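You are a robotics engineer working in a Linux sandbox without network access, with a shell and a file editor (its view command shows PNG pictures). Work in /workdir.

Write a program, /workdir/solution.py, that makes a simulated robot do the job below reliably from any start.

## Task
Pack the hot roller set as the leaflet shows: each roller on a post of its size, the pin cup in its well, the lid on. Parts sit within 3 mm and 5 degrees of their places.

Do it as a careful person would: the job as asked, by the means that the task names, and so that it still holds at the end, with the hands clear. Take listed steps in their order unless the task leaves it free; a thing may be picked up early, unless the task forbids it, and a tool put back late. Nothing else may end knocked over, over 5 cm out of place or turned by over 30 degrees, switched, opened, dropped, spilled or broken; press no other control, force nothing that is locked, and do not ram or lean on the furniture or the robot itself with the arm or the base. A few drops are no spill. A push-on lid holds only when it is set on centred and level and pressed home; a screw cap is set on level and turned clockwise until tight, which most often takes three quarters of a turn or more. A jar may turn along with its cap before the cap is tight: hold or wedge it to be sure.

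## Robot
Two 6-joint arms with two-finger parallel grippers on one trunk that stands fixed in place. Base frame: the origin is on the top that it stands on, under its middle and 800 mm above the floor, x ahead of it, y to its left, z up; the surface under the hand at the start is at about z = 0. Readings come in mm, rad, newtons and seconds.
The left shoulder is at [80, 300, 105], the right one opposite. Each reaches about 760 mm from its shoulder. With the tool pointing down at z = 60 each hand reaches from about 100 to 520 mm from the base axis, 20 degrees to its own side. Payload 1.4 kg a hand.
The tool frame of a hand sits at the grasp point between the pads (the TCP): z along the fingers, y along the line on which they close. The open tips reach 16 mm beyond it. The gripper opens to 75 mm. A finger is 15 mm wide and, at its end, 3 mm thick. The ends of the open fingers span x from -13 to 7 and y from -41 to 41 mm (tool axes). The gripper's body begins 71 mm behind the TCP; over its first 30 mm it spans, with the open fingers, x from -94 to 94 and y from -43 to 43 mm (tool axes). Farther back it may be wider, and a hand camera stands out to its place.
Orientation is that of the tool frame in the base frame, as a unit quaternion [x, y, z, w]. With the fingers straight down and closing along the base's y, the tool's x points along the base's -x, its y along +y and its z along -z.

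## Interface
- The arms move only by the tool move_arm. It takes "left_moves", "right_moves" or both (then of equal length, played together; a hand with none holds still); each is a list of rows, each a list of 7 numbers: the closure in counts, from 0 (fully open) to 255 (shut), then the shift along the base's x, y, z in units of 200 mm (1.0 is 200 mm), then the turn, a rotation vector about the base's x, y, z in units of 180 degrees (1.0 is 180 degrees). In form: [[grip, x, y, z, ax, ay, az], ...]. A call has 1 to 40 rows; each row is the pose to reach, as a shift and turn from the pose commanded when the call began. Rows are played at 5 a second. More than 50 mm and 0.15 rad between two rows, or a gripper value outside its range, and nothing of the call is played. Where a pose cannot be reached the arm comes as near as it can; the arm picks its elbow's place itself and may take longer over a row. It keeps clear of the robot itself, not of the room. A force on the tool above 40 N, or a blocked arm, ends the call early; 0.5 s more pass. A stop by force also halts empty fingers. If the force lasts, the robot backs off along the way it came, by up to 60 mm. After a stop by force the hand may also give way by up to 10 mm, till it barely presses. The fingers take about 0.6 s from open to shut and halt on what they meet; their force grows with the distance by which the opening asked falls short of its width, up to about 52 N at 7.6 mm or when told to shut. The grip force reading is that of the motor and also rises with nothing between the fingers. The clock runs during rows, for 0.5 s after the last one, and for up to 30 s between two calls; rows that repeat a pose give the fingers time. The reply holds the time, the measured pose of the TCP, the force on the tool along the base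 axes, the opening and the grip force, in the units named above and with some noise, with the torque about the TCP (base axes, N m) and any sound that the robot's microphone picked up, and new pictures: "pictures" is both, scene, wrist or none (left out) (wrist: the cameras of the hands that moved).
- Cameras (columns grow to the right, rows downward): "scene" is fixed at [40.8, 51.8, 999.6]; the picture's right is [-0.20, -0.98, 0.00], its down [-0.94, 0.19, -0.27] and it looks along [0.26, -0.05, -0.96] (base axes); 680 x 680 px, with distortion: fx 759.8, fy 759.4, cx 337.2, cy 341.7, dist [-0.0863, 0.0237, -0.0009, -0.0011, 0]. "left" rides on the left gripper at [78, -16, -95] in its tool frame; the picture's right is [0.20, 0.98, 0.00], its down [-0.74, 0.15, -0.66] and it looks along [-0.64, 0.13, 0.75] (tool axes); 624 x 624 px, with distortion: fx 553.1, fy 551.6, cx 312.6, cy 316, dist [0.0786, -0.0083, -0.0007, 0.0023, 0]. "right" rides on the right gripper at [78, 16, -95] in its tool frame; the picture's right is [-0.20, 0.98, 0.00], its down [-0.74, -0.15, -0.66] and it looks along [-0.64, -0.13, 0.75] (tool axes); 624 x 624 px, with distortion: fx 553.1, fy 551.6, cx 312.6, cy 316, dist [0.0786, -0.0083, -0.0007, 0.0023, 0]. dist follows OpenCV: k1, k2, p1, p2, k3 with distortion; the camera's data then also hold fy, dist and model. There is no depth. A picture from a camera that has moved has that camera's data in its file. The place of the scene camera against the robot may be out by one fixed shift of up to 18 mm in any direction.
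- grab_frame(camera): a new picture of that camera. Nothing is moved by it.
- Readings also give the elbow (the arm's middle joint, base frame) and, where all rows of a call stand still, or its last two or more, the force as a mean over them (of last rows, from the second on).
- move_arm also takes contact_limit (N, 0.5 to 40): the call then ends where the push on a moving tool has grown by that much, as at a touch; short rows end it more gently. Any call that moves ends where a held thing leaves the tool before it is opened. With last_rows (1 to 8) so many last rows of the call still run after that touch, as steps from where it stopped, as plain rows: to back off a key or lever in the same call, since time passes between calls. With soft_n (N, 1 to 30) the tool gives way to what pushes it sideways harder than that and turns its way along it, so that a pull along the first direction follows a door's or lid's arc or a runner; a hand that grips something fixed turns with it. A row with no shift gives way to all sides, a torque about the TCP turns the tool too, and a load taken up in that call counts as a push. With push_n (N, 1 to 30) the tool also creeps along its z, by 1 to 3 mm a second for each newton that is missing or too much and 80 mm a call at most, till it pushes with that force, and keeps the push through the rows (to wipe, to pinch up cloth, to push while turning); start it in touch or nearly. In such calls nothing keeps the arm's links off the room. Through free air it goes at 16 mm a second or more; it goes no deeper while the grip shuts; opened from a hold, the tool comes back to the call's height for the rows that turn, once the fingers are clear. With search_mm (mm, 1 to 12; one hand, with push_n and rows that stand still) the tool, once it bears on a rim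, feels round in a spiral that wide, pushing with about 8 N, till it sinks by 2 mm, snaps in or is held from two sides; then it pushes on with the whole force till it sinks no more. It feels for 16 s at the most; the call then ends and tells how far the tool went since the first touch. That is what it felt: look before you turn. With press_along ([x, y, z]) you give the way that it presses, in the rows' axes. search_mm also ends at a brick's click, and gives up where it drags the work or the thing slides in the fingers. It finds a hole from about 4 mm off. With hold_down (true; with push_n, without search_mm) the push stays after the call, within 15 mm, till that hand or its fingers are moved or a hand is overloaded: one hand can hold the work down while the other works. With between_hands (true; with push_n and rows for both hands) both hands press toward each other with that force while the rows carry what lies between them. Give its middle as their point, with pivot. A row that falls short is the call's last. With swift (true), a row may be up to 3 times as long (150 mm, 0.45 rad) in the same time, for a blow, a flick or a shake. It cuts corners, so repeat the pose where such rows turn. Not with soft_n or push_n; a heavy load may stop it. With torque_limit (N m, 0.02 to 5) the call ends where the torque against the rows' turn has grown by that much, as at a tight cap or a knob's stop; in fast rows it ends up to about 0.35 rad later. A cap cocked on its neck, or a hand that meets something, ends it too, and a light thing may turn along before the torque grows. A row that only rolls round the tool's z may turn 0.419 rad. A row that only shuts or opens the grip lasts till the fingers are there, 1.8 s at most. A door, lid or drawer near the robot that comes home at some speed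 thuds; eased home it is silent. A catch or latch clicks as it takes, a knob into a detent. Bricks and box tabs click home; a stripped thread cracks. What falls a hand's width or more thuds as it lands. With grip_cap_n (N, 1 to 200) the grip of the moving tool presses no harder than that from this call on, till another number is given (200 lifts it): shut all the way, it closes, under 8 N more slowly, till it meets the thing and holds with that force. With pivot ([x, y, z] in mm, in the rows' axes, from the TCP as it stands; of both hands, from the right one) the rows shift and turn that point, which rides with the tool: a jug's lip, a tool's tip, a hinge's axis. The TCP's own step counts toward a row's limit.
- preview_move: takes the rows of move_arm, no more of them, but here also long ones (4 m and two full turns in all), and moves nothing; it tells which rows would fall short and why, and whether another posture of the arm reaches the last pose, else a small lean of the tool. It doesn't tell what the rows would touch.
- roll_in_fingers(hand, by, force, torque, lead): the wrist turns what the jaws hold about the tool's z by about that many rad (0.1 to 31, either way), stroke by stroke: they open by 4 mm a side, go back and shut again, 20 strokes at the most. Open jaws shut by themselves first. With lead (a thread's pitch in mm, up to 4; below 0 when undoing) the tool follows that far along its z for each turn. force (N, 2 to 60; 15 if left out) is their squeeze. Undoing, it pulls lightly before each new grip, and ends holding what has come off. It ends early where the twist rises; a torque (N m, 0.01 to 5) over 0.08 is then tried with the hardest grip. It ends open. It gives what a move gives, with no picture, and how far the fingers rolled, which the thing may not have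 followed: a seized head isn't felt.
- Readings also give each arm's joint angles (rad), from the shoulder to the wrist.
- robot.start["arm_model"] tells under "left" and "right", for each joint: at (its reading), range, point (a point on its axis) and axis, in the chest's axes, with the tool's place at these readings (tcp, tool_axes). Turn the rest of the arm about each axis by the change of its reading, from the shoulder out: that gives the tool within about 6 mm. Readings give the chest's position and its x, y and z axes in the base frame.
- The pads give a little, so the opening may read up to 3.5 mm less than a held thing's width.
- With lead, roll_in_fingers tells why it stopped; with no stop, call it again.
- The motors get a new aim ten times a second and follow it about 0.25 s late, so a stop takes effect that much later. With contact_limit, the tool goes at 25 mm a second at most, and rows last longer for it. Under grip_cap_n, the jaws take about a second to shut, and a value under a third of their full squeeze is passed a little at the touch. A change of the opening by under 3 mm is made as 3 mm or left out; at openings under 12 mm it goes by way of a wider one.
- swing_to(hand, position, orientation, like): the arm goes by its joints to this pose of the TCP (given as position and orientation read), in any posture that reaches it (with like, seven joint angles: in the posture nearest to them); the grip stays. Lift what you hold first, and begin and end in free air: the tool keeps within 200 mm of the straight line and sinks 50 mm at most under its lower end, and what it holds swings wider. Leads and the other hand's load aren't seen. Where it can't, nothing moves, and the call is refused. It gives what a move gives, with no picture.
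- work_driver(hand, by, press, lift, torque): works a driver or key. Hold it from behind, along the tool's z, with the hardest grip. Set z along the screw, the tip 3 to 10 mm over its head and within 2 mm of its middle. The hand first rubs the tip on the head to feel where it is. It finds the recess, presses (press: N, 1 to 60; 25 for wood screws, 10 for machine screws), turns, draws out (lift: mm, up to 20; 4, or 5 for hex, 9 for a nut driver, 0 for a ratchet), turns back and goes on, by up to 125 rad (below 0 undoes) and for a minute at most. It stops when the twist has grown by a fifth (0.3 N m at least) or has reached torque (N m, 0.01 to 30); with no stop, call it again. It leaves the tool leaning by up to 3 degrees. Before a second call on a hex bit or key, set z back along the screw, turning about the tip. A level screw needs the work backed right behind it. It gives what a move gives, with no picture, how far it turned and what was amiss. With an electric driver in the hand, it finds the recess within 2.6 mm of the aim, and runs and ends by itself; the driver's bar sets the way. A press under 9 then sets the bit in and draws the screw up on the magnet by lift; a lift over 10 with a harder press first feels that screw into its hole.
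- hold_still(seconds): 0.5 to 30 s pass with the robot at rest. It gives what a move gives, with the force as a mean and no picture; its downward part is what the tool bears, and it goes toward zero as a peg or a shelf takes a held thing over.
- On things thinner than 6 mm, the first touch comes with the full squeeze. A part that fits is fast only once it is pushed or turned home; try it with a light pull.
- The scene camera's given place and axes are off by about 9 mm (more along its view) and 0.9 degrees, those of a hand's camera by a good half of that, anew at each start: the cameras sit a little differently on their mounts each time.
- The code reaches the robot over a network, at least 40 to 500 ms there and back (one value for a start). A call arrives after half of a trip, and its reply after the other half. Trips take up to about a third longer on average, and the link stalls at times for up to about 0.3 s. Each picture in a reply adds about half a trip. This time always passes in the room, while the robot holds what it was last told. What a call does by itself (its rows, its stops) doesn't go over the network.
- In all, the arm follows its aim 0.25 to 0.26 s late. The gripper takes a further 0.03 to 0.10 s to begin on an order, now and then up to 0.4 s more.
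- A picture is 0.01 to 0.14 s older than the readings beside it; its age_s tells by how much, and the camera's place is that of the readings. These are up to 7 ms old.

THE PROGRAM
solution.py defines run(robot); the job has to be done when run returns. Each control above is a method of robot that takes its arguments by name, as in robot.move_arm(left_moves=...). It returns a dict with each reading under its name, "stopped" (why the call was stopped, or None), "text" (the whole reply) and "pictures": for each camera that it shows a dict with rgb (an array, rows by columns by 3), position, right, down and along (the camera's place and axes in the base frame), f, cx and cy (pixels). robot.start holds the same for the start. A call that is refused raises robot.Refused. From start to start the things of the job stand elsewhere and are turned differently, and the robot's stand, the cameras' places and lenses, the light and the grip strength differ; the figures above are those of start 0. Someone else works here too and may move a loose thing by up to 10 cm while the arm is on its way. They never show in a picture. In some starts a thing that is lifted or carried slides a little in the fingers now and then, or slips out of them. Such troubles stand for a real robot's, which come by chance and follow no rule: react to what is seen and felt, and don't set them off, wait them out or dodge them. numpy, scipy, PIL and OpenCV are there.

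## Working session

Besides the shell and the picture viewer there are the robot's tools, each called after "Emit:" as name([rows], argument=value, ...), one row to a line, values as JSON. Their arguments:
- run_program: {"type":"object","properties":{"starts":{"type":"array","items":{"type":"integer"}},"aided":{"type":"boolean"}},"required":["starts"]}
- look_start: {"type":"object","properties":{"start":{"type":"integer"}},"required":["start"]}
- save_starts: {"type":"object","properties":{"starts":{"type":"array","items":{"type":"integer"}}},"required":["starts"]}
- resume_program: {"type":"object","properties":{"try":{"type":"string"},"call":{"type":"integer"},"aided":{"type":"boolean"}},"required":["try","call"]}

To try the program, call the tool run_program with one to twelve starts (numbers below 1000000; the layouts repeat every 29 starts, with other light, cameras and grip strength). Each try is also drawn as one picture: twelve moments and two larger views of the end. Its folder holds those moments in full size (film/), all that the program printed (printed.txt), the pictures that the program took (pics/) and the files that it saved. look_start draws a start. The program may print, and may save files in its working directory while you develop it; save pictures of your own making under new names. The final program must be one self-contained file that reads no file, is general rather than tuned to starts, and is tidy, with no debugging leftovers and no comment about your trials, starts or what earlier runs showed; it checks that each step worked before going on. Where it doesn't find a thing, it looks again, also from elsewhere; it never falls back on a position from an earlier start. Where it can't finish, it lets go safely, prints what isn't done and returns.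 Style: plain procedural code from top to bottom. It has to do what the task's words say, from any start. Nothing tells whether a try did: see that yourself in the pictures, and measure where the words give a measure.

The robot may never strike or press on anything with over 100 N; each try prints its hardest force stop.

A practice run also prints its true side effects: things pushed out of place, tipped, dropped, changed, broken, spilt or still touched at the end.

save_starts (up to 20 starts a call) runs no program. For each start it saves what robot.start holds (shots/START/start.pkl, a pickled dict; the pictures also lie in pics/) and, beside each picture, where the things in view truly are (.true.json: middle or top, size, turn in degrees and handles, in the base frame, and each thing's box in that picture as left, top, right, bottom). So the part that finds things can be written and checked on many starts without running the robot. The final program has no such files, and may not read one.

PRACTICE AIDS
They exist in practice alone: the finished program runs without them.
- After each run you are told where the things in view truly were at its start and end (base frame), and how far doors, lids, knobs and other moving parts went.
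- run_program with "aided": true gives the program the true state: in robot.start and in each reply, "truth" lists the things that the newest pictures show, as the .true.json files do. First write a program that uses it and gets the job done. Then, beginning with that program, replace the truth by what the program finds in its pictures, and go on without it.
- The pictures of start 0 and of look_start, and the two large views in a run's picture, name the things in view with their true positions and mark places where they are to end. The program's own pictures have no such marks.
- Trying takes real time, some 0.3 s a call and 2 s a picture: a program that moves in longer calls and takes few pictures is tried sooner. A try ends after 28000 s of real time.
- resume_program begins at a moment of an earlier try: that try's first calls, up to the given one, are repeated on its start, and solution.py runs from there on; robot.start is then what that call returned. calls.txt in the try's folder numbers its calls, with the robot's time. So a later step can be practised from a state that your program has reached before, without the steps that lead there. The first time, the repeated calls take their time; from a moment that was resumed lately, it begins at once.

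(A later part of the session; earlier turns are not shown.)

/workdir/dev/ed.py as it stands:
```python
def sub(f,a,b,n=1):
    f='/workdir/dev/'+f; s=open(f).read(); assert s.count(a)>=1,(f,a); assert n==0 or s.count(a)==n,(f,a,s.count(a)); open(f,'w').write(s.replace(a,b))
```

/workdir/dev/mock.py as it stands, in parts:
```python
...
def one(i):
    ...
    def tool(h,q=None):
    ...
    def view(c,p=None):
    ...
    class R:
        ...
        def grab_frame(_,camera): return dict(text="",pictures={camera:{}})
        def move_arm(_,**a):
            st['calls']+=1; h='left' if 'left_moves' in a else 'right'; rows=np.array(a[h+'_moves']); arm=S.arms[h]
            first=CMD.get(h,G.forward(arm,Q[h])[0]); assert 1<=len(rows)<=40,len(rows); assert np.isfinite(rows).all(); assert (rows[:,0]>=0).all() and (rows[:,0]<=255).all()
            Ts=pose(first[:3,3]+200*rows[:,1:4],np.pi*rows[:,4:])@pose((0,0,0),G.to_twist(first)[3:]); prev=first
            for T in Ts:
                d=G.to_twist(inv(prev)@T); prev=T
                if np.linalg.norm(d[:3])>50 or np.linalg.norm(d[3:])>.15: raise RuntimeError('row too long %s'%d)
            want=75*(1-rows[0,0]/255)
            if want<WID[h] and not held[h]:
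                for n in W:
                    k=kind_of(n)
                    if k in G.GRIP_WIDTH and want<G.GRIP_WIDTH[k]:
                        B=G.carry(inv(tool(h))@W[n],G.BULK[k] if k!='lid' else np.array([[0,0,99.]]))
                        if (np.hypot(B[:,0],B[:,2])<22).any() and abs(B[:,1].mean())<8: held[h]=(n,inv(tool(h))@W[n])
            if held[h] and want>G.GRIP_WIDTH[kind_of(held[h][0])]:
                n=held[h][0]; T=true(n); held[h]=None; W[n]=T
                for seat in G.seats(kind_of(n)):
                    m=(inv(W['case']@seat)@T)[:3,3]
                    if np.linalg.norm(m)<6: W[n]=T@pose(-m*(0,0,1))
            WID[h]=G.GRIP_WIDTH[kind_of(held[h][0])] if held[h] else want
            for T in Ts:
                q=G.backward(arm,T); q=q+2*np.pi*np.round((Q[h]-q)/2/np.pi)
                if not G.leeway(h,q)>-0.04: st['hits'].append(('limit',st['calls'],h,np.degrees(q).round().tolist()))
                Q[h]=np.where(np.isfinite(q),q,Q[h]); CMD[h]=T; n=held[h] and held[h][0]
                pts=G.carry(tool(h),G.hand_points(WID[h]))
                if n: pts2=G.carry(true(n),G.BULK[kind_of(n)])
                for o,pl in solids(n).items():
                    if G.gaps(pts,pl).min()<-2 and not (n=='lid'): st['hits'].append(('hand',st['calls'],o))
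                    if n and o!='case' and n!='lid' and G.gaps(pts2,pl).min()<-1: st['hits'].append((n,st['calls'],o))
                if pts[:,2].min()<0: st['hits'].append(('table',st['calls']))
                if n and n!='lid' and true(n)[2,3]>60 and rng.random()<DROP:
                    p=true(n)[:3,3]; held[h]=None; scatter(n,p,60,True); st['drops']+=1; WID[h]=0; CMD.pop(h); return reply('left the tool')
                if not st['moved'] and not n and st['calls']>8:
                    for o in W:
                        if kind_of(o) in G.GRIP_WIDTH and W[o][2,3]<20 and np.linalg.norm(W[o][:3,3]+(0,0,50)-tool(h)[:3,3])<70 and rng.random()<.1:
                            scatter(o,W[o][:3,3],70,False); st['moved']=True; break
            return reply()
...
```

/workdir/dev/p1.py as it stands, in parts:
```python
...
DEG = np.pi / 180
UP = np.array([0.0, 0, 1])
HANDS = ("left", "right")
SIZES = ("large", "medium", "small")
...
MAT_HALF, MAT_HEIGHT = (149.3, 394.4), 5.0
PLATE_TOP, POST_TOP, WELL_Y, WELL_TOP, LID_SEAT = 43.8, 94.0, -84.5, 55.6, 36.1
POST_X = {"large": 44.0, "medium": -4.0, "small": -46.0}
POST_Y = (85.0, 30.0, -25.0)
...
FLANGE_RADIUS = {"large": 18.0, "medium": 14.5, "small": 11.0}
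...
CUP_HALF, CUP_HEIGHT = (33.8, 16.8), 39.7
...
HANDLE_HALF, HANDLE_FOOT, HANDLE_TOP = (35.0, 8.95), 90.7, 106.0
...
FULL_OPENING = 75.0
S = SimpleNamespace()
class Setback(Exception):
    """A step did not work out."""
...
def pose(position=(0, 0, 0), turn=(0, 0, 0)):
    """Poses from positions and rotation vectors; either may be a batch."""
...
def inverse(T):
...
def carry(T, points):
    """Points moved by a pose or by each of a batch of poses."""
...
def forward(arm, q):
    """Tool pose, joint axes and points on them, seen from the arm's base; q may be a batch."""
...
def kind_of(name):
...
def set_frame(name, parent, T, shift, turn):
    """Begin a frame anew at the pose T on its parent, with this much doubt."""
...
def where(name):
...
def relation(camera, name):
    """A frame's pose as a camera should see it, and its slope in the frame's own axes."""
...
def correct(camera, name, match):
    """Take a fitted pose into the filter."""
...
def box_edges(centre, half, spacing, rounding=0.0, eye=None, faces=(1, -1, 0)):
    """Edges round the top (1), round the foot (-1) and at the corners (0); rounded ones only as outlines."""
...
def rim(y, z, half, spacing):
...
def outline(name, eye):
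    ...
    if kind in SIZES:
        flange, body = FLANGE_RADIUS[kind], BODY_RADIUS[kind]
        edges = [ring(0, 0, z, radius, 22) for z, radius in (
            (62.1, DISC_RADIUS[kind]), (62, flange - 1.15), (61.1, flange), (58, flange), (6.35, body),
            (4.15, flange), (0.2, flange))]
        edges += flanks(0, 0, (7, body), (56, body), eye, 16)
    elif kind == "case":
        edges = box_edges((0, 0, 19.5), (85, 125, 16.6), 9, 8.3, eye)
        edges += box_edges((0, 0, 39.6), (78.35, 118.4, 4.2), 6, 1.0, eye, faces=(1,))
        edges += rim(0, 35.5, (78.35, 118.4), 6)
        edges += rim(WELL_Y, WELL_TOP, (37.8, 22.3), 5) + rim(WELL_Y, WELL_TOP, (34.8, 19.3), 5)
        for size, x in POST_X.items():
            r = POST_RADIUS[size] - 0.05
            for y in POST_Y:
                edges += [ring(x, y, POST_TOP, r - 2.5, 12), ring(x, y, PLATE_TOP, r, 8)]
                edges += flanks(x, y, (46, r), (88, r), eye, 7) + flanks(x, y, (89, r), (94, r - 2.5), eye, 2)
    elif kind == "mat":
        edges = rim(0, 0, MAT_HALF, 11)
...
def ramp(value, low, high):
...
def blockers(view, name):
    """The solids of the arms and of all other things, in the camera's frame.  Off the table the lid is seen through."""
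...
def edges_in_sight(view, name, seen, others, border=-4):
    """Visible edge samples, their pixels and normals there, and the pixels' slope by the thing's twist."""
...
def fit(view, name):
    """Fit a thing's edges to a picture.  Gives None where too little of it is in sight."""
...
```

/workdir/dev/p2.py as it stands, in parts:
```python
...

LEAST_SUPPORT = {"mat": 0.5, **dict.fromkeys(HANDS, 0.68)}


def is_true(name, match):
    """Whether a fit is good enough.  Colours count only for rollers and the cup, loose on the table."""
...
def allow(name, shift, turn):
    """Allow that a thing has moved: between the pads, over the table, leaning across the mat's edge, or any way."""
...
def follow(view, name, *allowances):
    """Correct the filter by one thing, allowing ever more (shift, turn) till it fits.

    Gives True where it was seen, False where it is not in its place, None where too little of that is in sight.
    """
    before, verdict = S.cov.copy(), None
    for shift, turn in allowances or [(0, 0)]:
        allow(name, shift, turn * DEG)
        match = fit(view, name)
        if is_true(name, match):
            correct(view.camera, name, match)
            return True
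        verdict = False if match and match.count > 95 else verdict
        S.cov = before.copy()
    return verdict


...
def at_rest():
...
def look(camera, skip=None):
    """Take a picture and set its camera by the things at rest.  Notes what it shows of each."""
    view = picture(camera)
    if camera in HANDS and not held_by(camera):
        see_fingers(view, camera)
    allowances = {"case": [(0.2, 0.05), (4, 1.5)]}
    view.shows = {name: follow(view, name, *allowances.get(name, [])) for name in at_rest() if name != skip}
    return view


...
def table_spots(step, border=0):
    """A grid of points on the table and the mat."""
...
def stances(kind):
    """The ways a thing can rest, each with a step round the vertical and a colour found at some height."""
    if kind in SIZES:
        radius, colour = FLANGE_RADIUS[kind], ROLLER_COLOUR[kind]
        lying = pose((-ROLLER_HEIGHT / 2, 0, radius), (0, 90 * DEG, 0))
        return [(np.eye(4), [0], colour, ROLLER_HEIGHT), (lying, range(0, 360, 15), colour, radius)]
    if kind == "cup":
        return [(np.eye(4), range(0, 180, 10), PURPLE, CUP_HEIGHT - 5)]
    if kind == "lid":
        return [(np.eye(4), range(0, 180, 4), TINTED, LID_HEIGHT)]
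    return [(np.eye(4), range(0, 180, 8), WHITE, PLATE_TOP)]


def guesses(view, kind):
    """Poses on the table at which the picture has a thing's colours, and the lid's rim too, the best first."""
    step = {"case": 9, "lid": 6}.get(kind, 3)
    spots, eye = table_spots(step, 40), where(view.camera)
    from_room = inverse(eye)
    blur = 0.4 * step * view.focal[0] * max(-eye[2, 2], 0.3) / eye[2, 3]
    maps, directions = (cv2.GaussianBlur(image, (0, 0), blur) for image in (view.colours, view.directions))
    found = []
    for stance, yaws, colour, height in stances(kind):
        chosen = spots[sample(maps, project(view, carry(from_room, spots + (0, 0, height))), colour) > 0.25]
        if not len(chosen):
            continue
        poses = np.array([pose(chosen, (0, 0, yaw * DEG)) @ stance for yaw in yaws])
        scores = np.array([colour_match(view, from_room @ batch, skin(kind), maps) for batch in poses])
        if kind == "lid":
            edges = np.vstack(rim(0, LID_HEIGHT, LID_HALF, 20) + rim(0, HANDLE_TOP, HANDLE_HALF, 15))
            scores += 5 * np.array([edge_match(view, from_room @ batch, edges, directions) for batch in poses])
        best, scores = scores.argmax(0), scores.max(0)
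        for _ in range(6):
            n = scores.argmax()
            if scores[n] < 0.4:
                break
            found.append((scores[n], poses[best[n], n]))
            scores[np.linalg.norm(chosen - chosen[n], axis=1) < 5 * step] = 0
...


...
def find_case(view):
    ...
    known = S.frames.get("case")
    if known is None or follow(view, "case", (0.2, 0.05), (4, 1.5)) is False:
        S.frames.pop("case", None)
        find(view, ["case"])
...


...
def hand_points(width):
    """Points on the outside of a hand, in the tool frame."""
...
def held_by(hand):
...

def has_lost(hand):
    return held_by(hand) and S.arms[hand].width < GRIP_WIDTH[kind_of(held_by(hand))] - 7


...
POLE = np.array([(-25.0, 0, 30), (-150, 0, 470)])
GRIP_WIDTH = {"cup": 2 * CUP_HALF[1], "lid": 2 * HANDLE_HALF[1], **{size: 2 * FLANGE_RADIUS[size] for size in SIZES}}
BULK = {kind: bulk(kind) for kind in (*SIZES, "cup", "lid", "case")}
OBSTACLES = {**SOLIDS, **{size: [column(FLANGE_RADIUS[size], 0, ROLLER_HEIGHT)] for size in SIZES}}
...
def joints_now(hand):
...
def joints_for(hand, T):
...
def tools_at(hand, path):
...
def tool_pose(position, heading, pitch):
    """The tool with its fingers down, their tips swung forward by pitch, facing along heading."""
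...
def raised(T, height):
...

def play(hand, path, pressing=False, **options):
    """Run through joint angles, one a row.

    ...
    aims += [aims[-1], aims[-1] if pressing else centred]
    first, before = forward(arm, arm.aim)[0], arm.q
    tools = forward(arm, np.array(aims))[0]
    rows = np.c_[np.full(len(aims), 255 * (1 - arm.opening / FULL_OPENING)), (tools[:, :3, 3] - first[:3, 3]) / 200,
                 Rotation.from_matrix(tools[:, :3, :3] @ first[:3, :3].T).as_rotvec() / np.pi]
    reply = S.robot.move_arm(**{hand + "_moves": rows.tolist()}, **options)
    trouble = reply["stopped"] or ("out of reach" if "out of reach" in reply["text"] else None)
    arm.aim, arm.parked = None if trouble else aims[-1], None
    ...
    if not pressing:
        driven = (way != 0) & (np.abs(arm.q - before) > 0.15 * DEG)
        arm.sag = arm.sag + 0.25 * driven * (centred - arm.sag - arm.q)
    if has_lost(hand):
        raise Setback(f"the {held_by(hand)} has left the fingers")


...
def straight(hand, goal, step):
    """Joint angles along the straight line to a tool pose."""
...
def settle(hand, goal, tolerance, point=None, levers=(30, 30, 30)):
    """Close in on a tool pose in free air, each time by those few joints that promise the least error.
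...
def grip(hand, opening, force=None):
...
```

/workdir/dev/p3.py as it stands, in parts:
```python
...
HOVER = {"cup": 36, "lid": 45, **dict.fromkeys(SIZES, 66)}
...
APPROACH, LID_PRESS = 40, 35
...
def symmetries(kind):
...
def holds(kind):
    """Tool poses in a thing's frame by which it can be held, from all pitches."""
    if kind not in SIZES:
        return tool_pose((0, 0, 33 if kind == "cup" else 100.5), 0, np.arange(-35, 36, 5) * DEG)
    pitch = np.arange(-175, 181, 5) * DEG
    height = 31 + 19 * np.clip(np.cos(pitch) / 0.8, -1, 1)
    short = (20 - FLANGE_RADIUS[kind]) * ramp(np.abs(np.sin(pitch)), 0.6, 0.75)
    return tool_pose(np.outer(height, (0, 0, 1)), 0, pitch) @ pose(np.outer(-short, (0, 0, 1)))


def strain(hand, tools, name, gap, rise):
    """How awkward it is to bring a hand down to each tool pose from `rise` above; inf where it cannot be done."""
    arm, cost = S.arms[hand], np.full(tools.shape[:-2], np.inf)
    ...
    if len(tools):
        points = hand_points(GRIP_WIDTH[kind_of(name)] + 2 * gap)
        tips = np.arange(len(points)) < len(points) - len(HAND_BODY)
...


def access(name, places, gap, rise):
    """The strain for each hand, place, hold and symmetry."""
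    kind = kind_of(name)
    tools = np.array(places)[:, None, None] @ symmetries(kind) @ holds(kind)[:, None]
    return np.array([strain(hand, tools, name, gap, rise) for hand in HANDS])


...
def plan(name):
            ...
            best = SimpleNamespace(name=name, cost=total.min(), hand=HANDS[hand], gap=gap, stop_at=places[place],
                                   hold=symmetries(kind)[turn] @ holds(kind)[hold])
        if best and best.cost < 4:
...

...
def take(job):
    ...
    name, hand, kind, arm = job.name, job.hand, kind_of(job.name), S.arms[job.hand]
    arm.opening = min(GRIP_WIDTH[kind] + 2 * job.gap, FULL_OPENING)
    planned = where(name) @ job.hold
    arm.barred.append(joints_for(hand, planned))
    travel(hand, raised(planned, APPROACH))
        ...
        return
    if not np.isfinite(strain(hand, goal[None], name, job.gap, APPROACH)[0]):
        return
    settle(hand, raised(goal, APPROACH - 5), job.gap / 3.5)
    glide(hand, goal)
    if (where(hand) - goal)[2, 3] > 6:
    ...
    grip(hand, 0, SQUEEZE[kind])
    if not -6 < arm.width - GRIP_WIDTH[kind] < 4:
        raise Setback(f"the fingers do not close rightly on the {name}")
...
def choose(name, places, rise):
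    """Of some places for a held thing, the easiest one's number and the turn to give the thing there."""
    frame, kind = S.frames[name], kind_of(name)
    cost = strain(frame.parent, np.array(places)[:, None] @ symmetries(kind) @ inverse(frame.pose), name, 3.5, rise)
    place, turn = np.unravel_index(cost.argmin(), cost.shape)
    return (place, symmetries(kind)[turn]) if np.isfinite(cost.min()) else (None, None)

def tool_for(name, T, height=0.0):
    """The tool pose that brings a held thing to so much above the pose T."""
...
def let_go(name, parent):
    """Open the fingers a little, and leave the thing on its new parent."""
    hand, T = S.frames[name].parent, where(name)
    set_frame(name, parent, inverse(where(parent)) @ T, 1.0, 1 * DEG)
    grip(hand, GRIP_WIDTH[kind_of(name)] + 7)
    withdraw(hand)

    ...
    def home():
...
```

```bash
cd /workdir/dev; cat > e.py <<'E'
from ed import sub
# --- the case does not drift on slivers
sub('p2.py','''LEAST_SUPPORT = {"mat": 0.5, **dict.fromkeys(HANDS, 0.68)}
''','''LEAST_SUPPORT = {"mat": 0.5, **dict.fromkeys(HANDS, 0.68)}
GOOD_PART = 95
CASE_ALLOWANCES = ((0.2, 0.05), (4, 1.5))
''')
sub('p2.py','''    before, verdict = S.cov.copy(), None
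    for shift, turn in allowances or [(0, 0)]:
        allow(name, shift, turn * DEG)
        match = fit(view, name)
        if is_true(name, match):
            correct(view.camera, name, match)
            return True
        verdict = False if match and match.count > 95 else verdict
        S.cov = before.copy()
    return verdict
''','''    before, verdict, to_beat = S.cov.copy(), None, 0
    for shift, turn in allowances or [(0, 0)]:
        allow(name, shift, turn * DEG)
        match = fit(view, name)
        if is_true(name, match) and match.support > to_beat:
            correct(view.camera, name, match)
            return True
        verdict = False if match and match.count > GOOD_PART else verdict
        S.cov = before.copy()
        if name == "case":
            # A sliver of the case fits in many places: only a good part that fits clearly better shows a shift.
            if verdict is None:
                break
            to_beat = match.support + 0.1
    return verdict
''')
sub('p2.py','''    allowances = {"case": [(0.2, 0.05), (4, 1.5)]}
    view.shows = {name: follow(view, name, *allowances.get(name, [])) for name in at_rest() if name != skip}
    return view
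''','''
    def lacking(name):
        seen = relation(view.camera, name)[0]
        return max(GOOD_PART - len(edges_in_sight(view, name, seen, blockers(view, name))[0]), 0)

    view.shows = {name: follow(view, name, *CASE_ALLOWANCES * (name == "case"))
                  for name in sorted(at_rest(), key=lacking) if name != skip}
    return view
''')
sub('p2.py','''"""Take a picture and set its camera by the things at rest.  Notes what it shows of each."""''','''"""Take a picture and set its camera by the things at rest, slivers last.  Notes what it shows of each."""''')
sub('p2.py','''follow(view, "case", (0.2, 0.05), (4, 1.5)) is False''','''follow(view, "case", *CASE_ALLOWANCES) is False''')
# --- things that stand on the case's plate are found too
sub('p2.py','''    spots, eye = table_spots(step, 40), where(view.camera)
    from_room = inverse(eye)
''','''    spots, eye = table_spots(step, 40), where(view.camera)
    if "case" in S.frames and kind != "lid":
        spots[(np.abs(carry(inverse(where("case")), spots)[:, :2]) < PLATE_HALF).all(1), 2] += PLATE_TOP
    from_room = inverse(eye)
''')
sub('p2.py','"""Poses on the table at which','"""Poses on the table or the case at which')
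sub('p1.py','''PLATE_TOP, POST_TOP, WELL_Y, WELL_TOP, LID_SEAT = 43.8, 94.0, -84.5, 55.6, 36.1
''','''PLATE_HALF, PLATE_TOP = (78.35, 118.4), 43.8
POST_TOP, WELL_Y, WELL_TOP, LID_SEAT = 94.0, -84.5, 55.6, 36.1
''')
sub('p1.py','box_edges((0, 0, 39.6), (78.35, 118.4, 4.2), 6','box_edges((0, 0, 39.6), (*PLATE_HALF, 4.2), 6')
sub('p1.py','rim(0, 35.5, (78.35, 118.4), 6)','rim(0, 35.5, PLATE_HALF, 6)')
# --- blocked moves
sub('p2.py','''        driven = (way != 0) & (np.abs(arm.q - before) > 0.15 * DEG)
        arm.sag = arm.sag + 0.25 * driven * (centred - arm.sag - arm.q)
    if has_lost(hand):
        raise Setback(f"the {held_by(hand)} has left the fingers")
''','''        if np.linalg.norm((where(hand) - tools_at(hand, last))[:3, 3]) > 16:
            raise Setback(f"something is in the way of the {hand} hand")
        driven = (way != 0) & (np.abs(arm.q - before) > 0.15 * DEG)
        arm.sag = np.clip(arm.sag + 0.25 * driven * (centred - arm.sag - arm.q), -1.5 * DEG, 1.5 * DEG)
    if has_lost(hand):
        raise Setback(f"the {held_by(hand)} has left the fingers")
''')
sub('p2.py','''    first, before = forward(arm, arm.aim)[0], arm.q
    tools = forward(arm, np.array(aims))[0]
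    rows = np.c_[np.full(len(aims), 255 * (1 - arm.opening / FULL_OPENING)), (tools[:, :3, 3] - first[:3, 3]) / 200,
                 Rotation.from_matrix(tools[:, :3, :3] @ first[:3, :3].T).as_rotvec() / np.pi]
    reply = S.robot.move_arm(**{hand + "_moves": rows.tolist()}, **options)
''','''    before, reply = arm.q, S.robot.move_arm(**rows(hand, aims), **options)
''')
sub('p2.py','''def play(hand, path, pressing=False, **options):
''','''def rows(hand, aims):
    """The rows that aim an arm at these joint readings, as a call's argument."""
    arm = S.arms[hand]
    first, tools = forward(arm, arm.aim)[0], forward(arm, np.array(aims))[0]
    table = np.c_[np.full(len(aims), 255 * (1 - arm.opening / FULL_OPENING)), (tools[:, :3, 3] - first[:3, 3]) / 200,
                  Rotation.from_matrix(tools[:, :3, :3] @ first[:3, :3].T).as_rotvec() / np.pi]
    return {hand + "_moves": table.tolist()}


def is_allowed(hand, goal):
    """Ask the robot whether its own body lets the tool go straight to a pose."""
    arm, path = S.arms[hand], straight(hand, goal, 10)
    aims = path + arm.q - joints_now(hand) + arm.sag
    return np.isfinite(path).all() and "fall short" not in S.robot.preview_move(**rows(hand, aims))["text"]


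def play(hand, path, pressing=False, **options):
''')
# --- more ways to hold the cup
sub('p2.py','''def has_lost(hand):
    return held_by(hand) and S.arms[hand].width < GRIP_WIDTH[kind_of(held_by(hand))] - 7
''','''def grip_width(name, hold=None):
    """A thing's width between the pads, for a tool pose in its frame or else as it is held."""
    kind, hold = kind_of(name), inverse(S.frames[name].pose) if hold is None else hold
    if kind == "cup":
        return 2 * CUP_HALF[int(abs(hold[1, 1]) > 0.7)]
    return 2 * (HANDLE_HALF[1] if kind == "lid" else FLANGE_RADIUS[kind])


def has_lost(hand):
    return held_by(hand) and S.arms[hand].width < grip_width(held_by(hand)) - 7
''')
sub('p2.py','''GRIP_WIDTH = {"cup": 2 * CUP_HALF[1], "lid": 2 * HANDLE_HALF[1], **{size: 2 * FLANGE_RADIUS[size] for size in SIZES}}
''','')
sub('p3.py','''    """Tool poses in a thing's frame by which it can be held, from all pitches."""
    if kind not in SIZES:
        return tool_pose((0, 0, 33 if kind == "cup" else 100.5), 0, np.arange(-35, 36, 5) * DEG)
    pitch = np.arange(-175, 181, 5) * DEG
    height = 31 + 19 * np.clip(np.cos(pitch) / 0.8, -1, 1)
    short = (20 - FLANGE_RADIUS[kind]) * ramp(np.abs(np.sin(pitch)), 0.6, 0.75)
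    return tool_pose(np.outer(height, (0, 0, 1)), 0, pitch) @ pose(np.outer(-short, (0, 0, 1)))


def strain(hand, tools, name, gap, rise):
''','''    """The ways to hold a thing: tool poses in its frame, from all pitches, and how much less safe each way is."""
    pitch = np.arange(-35, 36, 5) * DEG
    if kind == "lid":
        return [(tool_pose((0, 0, 100.5), 0, pitch), 0)]
    if kind == "cup":
        return [(tool_pose((along, 0, 33), turn * DEG, pitch), drawback)
                for along, turn, drawback in ((0, 0, 0), (16, 0, 1), (-16, 0, 1), (0, 90, 2.5))]
    pitch = np.arange(-175, 181, 5) * DEG
    height = 31 + 19 * np.clip(np.cos(pitch) / 0.8, -1, 1)
    short = (20 - FLANGE_RADIUS[kind]) * ramp(np.abs(np.sin(pitch)), 0.6, 0.75)
    return [(tool_pose(np.outer(height, UP), 0, pitch) @ pose(np.outer(-short, UP)), 0)]


def strain(hand, tools, name, opening, rise):
''')
sub('p3.py','hand_points(GRIP_WIDTH[kind_of(name)] + 2 * gap)','hand_points(min(opening, FULL_OPENING))')
sub('p3.py','''    kind = kind_of(name)
    tools = np.array(places)[:, None, None] @ symmetries(kind) @ holds(kind)[:, None]
    return np.array([strain(hand, tools, name, gap, rise) for hand in HANDS])
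''','''    turned = np.array(places)[:, None, None] @ symmetries(kind_of(name))
    return np.concatenate([[strain(hand, turned @ tools[:, None], name, grip_width(name, tools[0]) + 2 * gap, rise)
                            + drawback for hand in HANDS] for tools, drawback in holds(kind_of(name))], 2)
''')
sub('p3.py','''hold=symmetries(kind)[turn] @ holds(kind)[hold])''','''hold=symmetries(kind)[turn] @ np.vstack([tools for tools, _ in holds(kind)])[hold])''')
sub('p3.py','''    arm.opening = min(GRIP_WIDTH[kind] + 2 * job.gap, FULL_OPENING)
    planned = where(name) @ job.hold
''','''    width, planned = grip_width(name, job.hold), where(name) @ job.hold
    arm.opening = min(width + 2 * job.gap, FULL_OPENING)
''')
sub('p3.py','''    if not np.isfinite(strain(hand, goal[None], name, job.gap, APPROACH)[0]):
        return
    settle(hand, raised(goal, APPROACH - 5), job.gap / 3.5)
''','''    if strain(hand, goal[None], name, arm.opening, APPROACH)[0] == np.inf or not is_allowed(hand, raised(goal, -3)):
        return
    settle(hand, raised(goal, APPROACH - 5), (arm.opening - width) / 7)
''')
sub('p3.py','arm.width - GRIP_WIDTH[kind] < 4','arm.width - width < 4')
sub('p3.py','''    frame, kind = S.frames[name], kind_of(name)
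    cost = strain(frame.parent, np.array(places)[:, None] @ symmetries(kind) @ inverse(frame.pose), name, 3.5, rise)
''','''    frame, kind = S.frames[name], kind_of(name)
    tools = np.array(places)[:, None] @ symmetries(kind) @ inverse(frame.pose)
    cost = strain(frame.parent, tools, name, grip_width(name) + 7, rise)
''')
sub('p3.py','''    hand, T = S.frames[name].parent, where(name)
    set_frame(name, parent, inverse(where(parent)) @ T, 1.0, 1 * DEG)
    grip(hand, GRIP_WIDTH[kind_of(name)] + 7)
''','''    hand, opening = S.frames[name].parent, grip_width(name) + 7
    set_frame(name, parent, inverse(where(parent)) @ where(name), 1.0, 1 * DEG)
    grip(hand, opening)
''')
sub('p3.py','''    if kind == "lid":
        q = joints_for(hand, tool_for(name, home(), HOVER[kind]))''','''    if kind not in SIZES:
        q = joints_for(hand, tool_for(name, home(), HOVER[kind]))''')
sub('drop.py','GRIP_WIDTH[kind_of(name)]','grip_width(name)')
# mock
s=open('mock.py').read()
s=s.replace("if k in G.GRIP_WIDTH and want<G.GRIP_WIDTH[k]:","if k not in('case','mat') and want<G.grip_width(n,inv(W[n])@tool(h)):")
s=s.replace("want>G.GRIP_WIDTH[kind_of(held[h][0])]","want>G.grip_width(held[h][0],inv(held[h][1]))").replace("WID[h]=G.GRIP_WIDTH[kind_of(held[h][0])] if","WID[h]=G.grip_width(held[h][0],inv(held[h][1])) if")
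s=s.replace("kind_of(o) in G.GRIP_WIDTH","o not in('case','mat')").replace("        def move_arm(_,**a):","        def preview_move(_,**a): return dict(text='every row is in reach',pictures={})\n        def move_arm(_,**a):")
open('mock.py','w').write(s)
E
python3 e.py; grep -n "GRIP_WIDTH" p?.py; export OMP_NUM_THREADS=1 OPENBLAS_NUM_THREADS=1; time python3 mock.py 28 23 25 26 27 3 2 4 2>&1 | cut -c1-200; grep -h "plan cup" /tmp/trace{28,23,25,26,27,3,2,4}.txt
```

```text
23 OK drops 0 hits 0 [] | The set is packed.; calls 217 pics 60 packed 11 setbacks 0; 
28 OK drops 0 hits 0 [] | The set is packed.; calls 215 pics 59 packed 11 setbacks 0; 
25 OK drops 0 hits 0 [] | The set is packed.; calls 221 pics 60 packed 11 setbacks 0; 
26 OK drops 0 hits 0 [] | The set is packed.; calls 215 pics 59 packed 11 setbacks 0; 
27 OK drops 0 hits 0 [] | The set is packed.; calls 221 pics 60 packed 11 setbacks 0; 
3 OK drops 0 hits 0 [] | The set is packed.; calls 225 pics 61 packed 11 setbacks 0; 
2 OK drops 0 hits 0 [] | The set is packed.; calls 223 pics 60 packed 11 setbacks 0; 
4 OK drops 0 hits 0 [] | The set is packed.; calls 223 pics 60 packed 11 setbacks 0; 
[171] plan cup [119. 184.   3.] left cost 9.7 gap 9 pitch 15 None
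[173] plan cup [ 74. 131.   0.] right cost 2.3 gap 9 pitch 10 None
[180] plan cup [ 90. -65.  -0.] right cost 0.5 gap 9 pitch 0 None
[171] plan cup [105. 113.   0.] right cost 1.3 gap 9 pitch 5 None
[180] plan cup [119.  75.   3.] right cost 1.3 gap 9 pitch 0 None
[184] plan cup [181. -80.   5.] right cost 2.8 gap 9 pitch 5 None
[180] plan cup [106.  39.   0.] right cost 2.7 gap 9 pitch 10 None
[180] plan cup [104. -63.  -0.] right cost 1.4 gap 9 pitch 5 None
real	1m10.117s
user	2m15.169s
sys	0m1.361s
```

```bash
cd /workdir/dev; python3 res.py 023_start86 175
```

```text
(no output)
```

Emit:
resume_program(try="023_start86", call=175)

```text
start 86: the program ran to its end; ended at 527 s after 66 calls; force stops 0; side effects: none; picture: runs/026_start86/film.png
truly, at the start (base frame, mm): roller case middle [303.0, 50.0, 52.0], turned -90.0 degrees; large hair roller middle [223.0, 240.0, 36.0], turned -90.0 degrees; large hair roller middle [303.0, 380.0, 36.0], turned -90.0 degrees; large hair roller middle [383.0, 310.0, 36.0], turned -90.0 degrees; medium hair roller middle [223.0, 310.0, 36.0], turned -90.0 degrees; medium hair roller middle [303.0, 240.0, 36.0], turned -90.0 degrees; medium hair roller middle [383.0, 380.0, 36.0], turned -90.0 degrees; small hair roller middle [223.0, 380.0, 36.0], turned -90.0 degrees; small hair roller middle [383.0, 240.0, 36.0], turned -90.0 degrees; small hair roller middle [303.0, 310.0, 36.0], turned -90.0 degrees; pin cup middle [119.0, 184.0, 23.0], turned 129.0 degrees; clear roller lid middle [303.0, -215.0, 58.0], turned -180.0 degrees; grey work mat middle [303.0, 50.0, 3.0], turned -90.0 degrees; roller leaflet middle [567.0, 50.0, 133.0], turned -90.0 degrees; polish lid middle [230.0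, -590.0, 15.0], turned -90.0 degrees; polish tin middle [230.0, -590.0, 8.0], turned -90.0 degrees
truly, at the end (base frame, mm): roller case middle [303.0, 50.0, 52.0], turned -90.0 degrees; large hair roller middle [347.0, 135.0, 80.0], turned -138.0 degrees; large hair roller middle [347.0, 25.0, 80.0], turned -149.0 degrees; large hair roller middle [347.0, 80.0, 80.0], turned -116.0 degrees; medium hair roller middle [299.0, 135.0, 80.0], turned -69.0 degrees; medium hair roller middle [299.0, 25.0, 80.0], turned -96.0 degrees; medium hair roller middle [298.0, 80.0, 80.0], turned -119.0 degrees; small hair roller middle [257.0, 135.0, 80.0], turned -89.0 degrees; small hair roller middle [257.0, 80.0, 80.0], turned -89.0 degrees; small hair roller middle [257.0, 25.0, 80.0], turned -88.0 degrees; pin cup middle [303.0, -34.0, 69.0], turned 90.0 degrees; clear roller lid middle [304.0, 50.0, 94.0], turned -90.0 degrees; polish lid middle [230.0, -590.0, 15.0], turned -90.0 degrees; polish dauber middle [220.0, -680.0, 37.0], turned -90.0 degrees; shoe brush middle [325.0, -650.0, 20.0], turned -85.0 degrees; green t-shirt middle [-48.0, 788.0, 48.0], its own corners (two of the hem, then the upper outer ends) [[-44.0, 672.0, 19.0], [-68.0, 803.0, 7.0], [77.0, 696.0, 8.0], [-110.0, 715.0, 7.0]], the middle of its top edge [-19.0, 917.0, 10.0], 13% lying open
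The set is packed.
calls 66 pics 11 packed 11 setbacks 0
```

```bash
cd /workdir/dev; cut -c1-170 ../runs/026_start86/trace.txt | grep -v "  settle" | head -70; python3 res.py 023_start90 207
```

```text
[0] plan cup [122.3 192.2   2.4] right cost 12.1 gap 9 pitch 30 None
[1] travel left [166.  591.2 180. ] err [-1.2  1.2  0.6 -0.1  0.1 -0.3] F[-1.2 -2.9 -2.9] w51.8 t409.5
[3] travel right [120.2 192.3  75.4] err [ 0.4 -0.5 -3.5 -0.2  0.3  0.2] F[-0.3 -1.9 -1.2] w75.0 t421.6
[4] look right ok mt BAD 
[4] follow cup True cp:104/.63/.60/.8 None [120.4 191.5   3.7  -1.   -3.4  40.6]
[14]   glide  [118.5 191.3  36.7] err [ 0.2 -0.7 -2.2  0.1  0.3 -0.1] F[-1.8 -4.6 -1. ] w75.0 t433.6
[15] grip (0, 18) F[ 0.4 -0.2  0.3] w67.6 t435.6
[16]   glide  [118.8 191.1  60.1] err [-0.3  0.5 -4.5 -0.3  0.3  0.2] F[1.1 3.1 0.5] w67.6 t437.4
[16] == take cup None [None, 'cup']
[17] travel right [306.9 -23.4 158.9] err [ 0.6 -1.7 -0.6 -0.   0.4 -0.4] F[-1.1 -0.1 -1.6] w67.6 t442.0
[18] look right ok s2 ce mt l3 m1 BAD 
[18] follow cup True cp:114/.65/.62/.9 right [ 14.6  -0.4  28.6 -30.4   0.  -89.2]
[19] travel right [306.1 -24.6 116.8] err [-0.7 -0.9 -0.3 -0.1  0.1 -0.2] F[2.5 1.3 0.5] w67.6 t444.1
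[20] look right ok s3 ce l1 l2 m3 m2 s1 mt BAD 
[20] follow cup True cp:117/.65/.62/.9 right [ 14.4  -0.3  28.5 -30.1  -0.2 -89.8]
[21]   glide  [306.4 -24.2  97.4] err [ 0.  -0.7  0.6 -0.  -0.  -0.1] F[1.3 0.3 0.5] w67.6 t446.4
[22] look right ok l2 m3 ce s1 mt l3 s2 BAD 
[22] follow cup True cp:113/.62/.61/.9 right [ 14.5  -0.3  28.4 -30.2  -0.1 -89.9]
[28]   DIP [-1.   2.2  3.5  0.2  0.2  0.4] F[2.  1.7 0.5] w67.6 t455.4
[29]   glide PRESS [306.7 -24.1  78.6] err [-0.7  1.6  1.5 -0.3 -0.3 -0. ] F[-1.5  0.   3.3] w67.6 t456.5
[30] grip (74.6,) F[ 0.2  0.8 -0.8] w74.5 t457.7
[32] look right ok l2 m1 s1 s3 l1 l3 s2 m3 m2 mt ce BAD 
[32] follow cup True cp:100/.75/.72/.7 case [ -0.1 -82.5  43.6   0.   -0.3  -0.5]
[32] == seat cup True [None, None]
[34] travel right [255.2  27.2 268.9] err [-0.7 -0.5  1.6 -0.4  0.2 -0.3] F[1.2 0.7 1.9] w74.5 t469.9
[35] grip (75.0,) F[ 0.4 -0.1 -1.2] w74.5 t471.0
[36] stock right camera missing  True packed 10
[36] plan lid [ 310.3 -203.2    4.8] right cost 2.7 gap 9 pitch 25 None
[37] travel right [ 310.4 -202.6  145.3] err [-0.8  0.3  1.6 -0.6 -0.3  0.3] F[-0.2 -0.1 -1. ] w35.5 t476.1
[38] look right ok  BAD 
[38] follow lid True ld:111/.82/.78/.4 None [ 311.9 -203.8    4.7   -0.3    0.1    1. ]
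[41]   glide  [ 312.  -203.2  105.2] err [ 0.5 -0.5  1.4  0.2 -0.3  0.4] F[-0.5  0.6 -0.3] w35.5 t480.0
[42] grip (0, 45) F[-1.1  0.3 -0.5] w17.7 t482.0
[43]   glide  [ 312.4 -203.8  131.7] err [-3.3 -1.1 -4.6  0.4  1.1 -0.2] F[-2.   0.1 -3.7] w17.7 t483.8
[43] == take lid None [None, 'lid']
[44] travel right [300.4  56.2 239.3] err [ 0.2 -3.8 -7.5 -0.6  1.7  0.8] F[-2.3 -3.  -6.2] w17.7 t489.9
[45] look right ok m2 s3 l1 m3 s1 BAD mt:184/.44/.40/-1.0
[45] follow lid True ld:75/.76/.73/.6 right [ 45.1  -0.4  91.8 -25.5   0.    0.1]
[46] travel right [305.8  63.8 188.3] err [ 0.2  0.5 -9.3 -0.9  1.4  0.6] F[2.9 3.1 0.4] w17.7 t493.2
[47] look right ok l2 s1 s3 m3 m2 l1 BAD mt:168/.35/.29/-1.0
[47] follow lid True ld:74/.78/.73/.6 right [ 45.1  -0.4  91.8 -25.5   0.1   0.2]
[48]   glide  [305.7  63.9 155.9] err [-0.3 -0.2 -5.1 -0.5  0.9  0.3] F[-2.1 -1.5 -4. ] w17.7 t495.4
[49] look right ok l2 s1 s3 m1 m3 l1 BAD mt:122/.40/.30/-1.0
[49] follow lid True ld:74/.83/.80/.7 right [ 45.   -0.4  91.8 -25.5   0.1   0.2]
[58]   DIP [ 1.   0.8  0.1  0.  -0.1  0.1] F[1.8 3.9 0.6] w17.7 t507.7
[59]   glide PRESS [306.3  64.  141.3] err [-0.7  0.9  2.  -0.  -0.2 -0.1] F[3.5 4.3 2.5] w17.7 t508.9
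[61]   glide  [306.3  64.  142.3] err [-0.8  3.   4.5  0.2 -1.6 -0.3] F[-2.1 -1.9 -3.4] w17.7 t513.1
[62] grip (24.9,) F[-1.3 -0.1 -1.8] w24.8 t514.2
[64] look right ok mt l1 s3 l2 s1 m2 m3 BAD 
[64] follow lid True ld:100/.72/.70/.4 case [ 0.9  1.5 34.9 -0.1  0.  89.9]
[64] == seat lid True [None, None]
[66] travel right [ 166.  -591.4  180. ] err [ 0.5  0.7  1.7 -0.1 -0.4 -0.2] F[ 0.1 -0.2  0. ] w24.8 t526.8
[66] packed 11 cpu 7 {'case': [306.3, 63.0, 4.9, -0.0, 0.1, 1.2], 'cup': [308.1, -21.3, 48.7, -1.0, 0.4, 1.3], 'lid': [306.3, 63.0, 41.0, 0.1, 0.1, 91.2]}
```

Emit:
resume_program(try="023_start90", call=207)

```text
start 90: the program ran to its end; ended at 594 s after 46 calls; force stops 0; side effects: none; picture: runs/027_start90/film.png
truly, at the start (base frame, mm): roller case middle [303.0, -150.0, 52.0], turned -90.0 degrees; large hair roller middle [303.0, 180.0, 36.0], turned -90.0 degrees; large hair roller middle [383.0, 110.0, 36.0], turned -90.0 degrees; medium hair roller middle [111.0, 34.0, 14.0], turned -82.0 degrees; medium hair roller middle [303.0, 40.0, 36.0], turned -90.0 degrees; medium hair roller middle [383.0, 180.0, 36.0], turned -90.0 degrees; small hair roller middle [223.0, 180.0, 36.0], turned -90.0 degrees; small hair roller middle [383.0, 40.0, 36.0], turned -90.0 degrees; small hair roller middle [303.0, 110.0, 36.0], turned -90.0 degrees; pin cup middle [181.0, -80.0, 25.0], turned -180.0 degrees; clear roller lid middle [303.0, -415.0, 58.0], turned -180.0 degrees; grey work mat middle [303.0, -150.0, 3.0], turned -90.0 degrees; roller leaflet middle [567.0, -150.0, 133.0], turned -90.0 degrees; second bench drawer middle [108.0, -308.0, -127.0], slid to 0.0 (shut 0.0, open 340.0); first bench drawer middle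 [108.0, 197.0, -127.0], slid to 0.0 (shut 0.0, open 340.0); blue shorts middle [271.0, 675.0, -71.0], its own corners (two of the hem, then the upper outer ends) [[262.0, 623.0, -103.0], [379.0, 628.0, -103.0], [393.0, 736.0, -101.0], [244.0, 763.0, -101.0]], the middle of its top edge [349.0, 691.0, -103.0], 18% lying open
truly, at the end (base frame, mm): roller case middle [303.0, -150.0, 52.0], turned -90.0 degrees; large hair roller middle [347.0, -175.0, 80.0], turned -140.0 degrees; large hair roller middle [347.0, -120.0, 80.0], turned -120.0 degrees; large hair roller middle [347.0, -65.0, 80.0], turned -110.0 degrees; medium hair roller middle [299.0, -65.0, 80.0], turned 105.0 degrees; medium hair roller middle [299.0, -120.0, 80.0], turned -152.0 degrees; clear roller lid middle [304.0, -149.0, 94.0], turned -90.0 degrees; green t-shirt middle [-48.0, 588.0, 48.0], its own corners (two of the hem, then the upper outer ends) [[-44.0, 472.0, 19.0], [-68.0, 603.0, 7.0], [77.0, 496.0, 8.0], [-110.0, 515.0, 7.0]], the middle of its top edge [-19.0, 717.0, 10.0], 13% lying open; polish lid middle [230.0, -790.0, 15.0], turned -90.0 degrees; polish tin middle [230.0, -790.0, 8.0], turned -90.0 degrees; blue shorts middle [271.0, 675.0, -71.0], its own corners (two of the hem, then the upper outer ends) [[262.0, 623.0, -103.0], [379.0, 628.0, -103.0], [393.0, 736.0, -101.0], [244.0, 763.0, -101.0]], the middle of its top edge [349.0, 691.0, -103.0], 18% lying open; polish dauber middle [220.0, -880.0, 37.0], turned -90.0 degrees; shoe brush middle [325.0, -850.0, 20.0], turned -85.0 degrees; third bench drawer middle [108.0, -813.0, -127.0], slid to 0.0 (shut 0.0, open 340.0); second bench drawer middle [108.0, -308.0, -127.0], slid to 0.0 (shut 0.0, open 340.0);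 laced boot middle [531.0, -797.0, 118.0], turned 0.0 degrees
truly, parts that move: second bench drawer slides from 0 (shut) to 340 (open) mm: 0 at the start, 0 to 0 on the way, 0 at the end; first bench drawer slides from 0 (shut) to 340 (open) mm: 0 at the start, 0 to 0 on the way, 0 at the end; third bench drawer slides from 0 (shut) to 340 (open) mm: 0 at the start, 0 to 0 on the way, 0 at the end
The set is packed.
calls 46 pics 11 packed 11 setbacks 0
```

```bash
cd /workdir/dev; cut -c1-170 ../runs/027_start90/trace.txt | grep  "look\|DIP\|==\|SETB" | head -30; python3 res.py 023_start81 173
```

```text
[2] look right ok mt s1 ce BAD 
[6] == take cup None [None, 'cup']
[8] look right ok l1 m2 ld l3 mt BAD 
[10] look right ok m2 l1 mt ld BAD 
[12] look right ok m2 l1 ce mt BAD 
[13]   DIP [-0.8  0.9  2.9  0.2  0.1  0. ] F[ 3.2 -0.2  1.1] w33.7 t527.8
[17] look right ok m2 l1 ce mt ld BAD 
[17] == seat cup True [None, None]
[22] look right ok  BAD 
[27] == take lid None [None, 'lid']
[29] look right ok mt l2 m1 s1 l3 m3 s2 BAD 
[31] look right ok l3 s1 s2 m3 l2 l1 m1 ce BAD mt:174/.43/.41/-1.0
[33] look right ok l3 s1 s2 l1 m2 m3 s3 l2 BAD mt:128/.39/.34/-1.0
[38]   DIP [ 0.9  0.5 -0.8  0.1 -0.1  0.2] F[2.9 1.2 1.6] w17.6 t574.5
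[44] look right ok l3 s1 s2 l2 m3 m1 l1 ce BAD mt:209/.47/.39/-1.0
[44] == seat lid True [None, None]
```

Emit:
resume_program(try="023_start81", call=173)

```text
start 81: the program ran to its end; ended at 551 s after 56 calls; force stops 0; side effects: none; picture: runs/028_start81/film.png
truly, at the start (base frame, mm): roller case middle [303.0, 50.0, 52.0], turned -90.0 degrees; large hair roller middle [223.0, 240.0, 36.0], turned -90.0 degrees; large hair roller middle [303.0, 380.0, 36.0], turned -90.0 degrees; large hair roller middle [383.0, 310.0, 36.0], turned -90.0 degrees; medium hair roller middle [223.0, 310.0, 36.0], turned -90.0 degrees; medium hair roller middle [303.0, 240.0, 36.0], turned -90.0 degrees; medium hair roller middle [383.0, 380.0, 36.0], turned -90.0 degrees; small hair roller middle [383.0, 240.0, 36.0], turned -90.0 degrees; small hair roller middle [303.0, 310.0, 36.0], turned -90.0 degrees; pin cup middle [74.0, 131.0, 20.0], turned -165.0 degrees; clear roller lid middle [303.0, -215.0, 58.0], turned -180.0 degrees; grey work mat middle [303.0, 50.0, 3.0], turned -90.0 degrees; roller leaflet middle [567.0, 50.0, 133.0], turned -90.0 degrees; polish lid middle [230.0, -590.0, 15.0], turned -90.0 degrees; polish tin middle [230.0, -590.0, 8.0], turned -90.0 degrees
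truly, at the end (base frame, mm): roller case middle [303.0, 50.0, 52.0], turned -90.0 degrees; large hair roller middle [347.0, 135.0, 80.0], turned -140.0 degrees; large hair roller middle [346.0, 80.0, 80.0], turned -149.0 degrees; large hair roller middle [347.0, 25.0, 80.0], turned -130.0 degrees; medium hair roller middle [299.0, 135.0, 80.0], turned -69.0 degrees; medium hair roller middle [299.0, 25.0, 80.0], turned -99.0 degrees; medium hair roller middle [299.0, 80.0, 80.0], turned -110.0 degrees; small hair roller middle [257.0, 135.0, 80.0], turned -149.0 degrees; small hair roller middle [257.0, 25.0, 80.0], turned -169.0 degrees; small hair roller middle [257.0, 80.0, 80.0], turned -99.0 degrees; pin cup middle [302.0, -33.0, 69.0], turned 90.0 degrees; clear roller lid middle [303.0, 51.0, 94.0], turned -90.0 degrees; polish lid middle [230.0, -590.0, 15.0], turned -90.0 degrees; polish dauber middle [220.0, -680.0, 37.0], turned -90.0 degrees; polish tin middle [230.0, -590.0, 8.0], turned -90.0 degrees; shoe brush middle [325.0, -650.0, 20.0], turned -85.0 degrees
The set is packed.
calls 56 pics 11 packed 11 setbacks 0
```

```bash
cd /workdir/dev; cut -c1-170 ../runs/028_start81/trace.txt | grep  "look\|DIP\|==\|SETB" | head -30
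```

```text
[5] look right ok mt BAD 
[9] == take cup None [None, 'cup']
[11] look right ok l2 m1 ld mt BAD 
[13] look right ok l2 m1 ld BAD 
[15] look right ok m1 ld ce l2 BAD 
[19]   DIP [-0.   0.9  2.8  0.3  0.  -0.1] F[2.3 2.5 1.8] w33.5 t476.3
[23] look right ok m1 l2 ld ce mt BAD 
[23] == seat cup True [None, None]
[28] look right ok  BAD 
[33] == take lid None [None, 'lid']
[35] look right ok s3 l1 m3 l3 m2 BAD mt:189/.48/.42/-1.0
[37] look right ok l3 s2 s3 l1 m2 l2 m3 BAD mt:160/.41/.35/-1.0
[39] look right ok l3 s2 s3 l2 l1 m1 m2 BAD mt:110/.44/.35/-1.0
[48]   DIP [ 0.4  0.9  0.5 -0.2 -0.2  0.1] F[3.  3.1 1.7] w17.6 t529.9
[54] look right ok mt l1 l3 s3 s2 m3 m2 BAD 
[54] == seat lid True [None, None]
```

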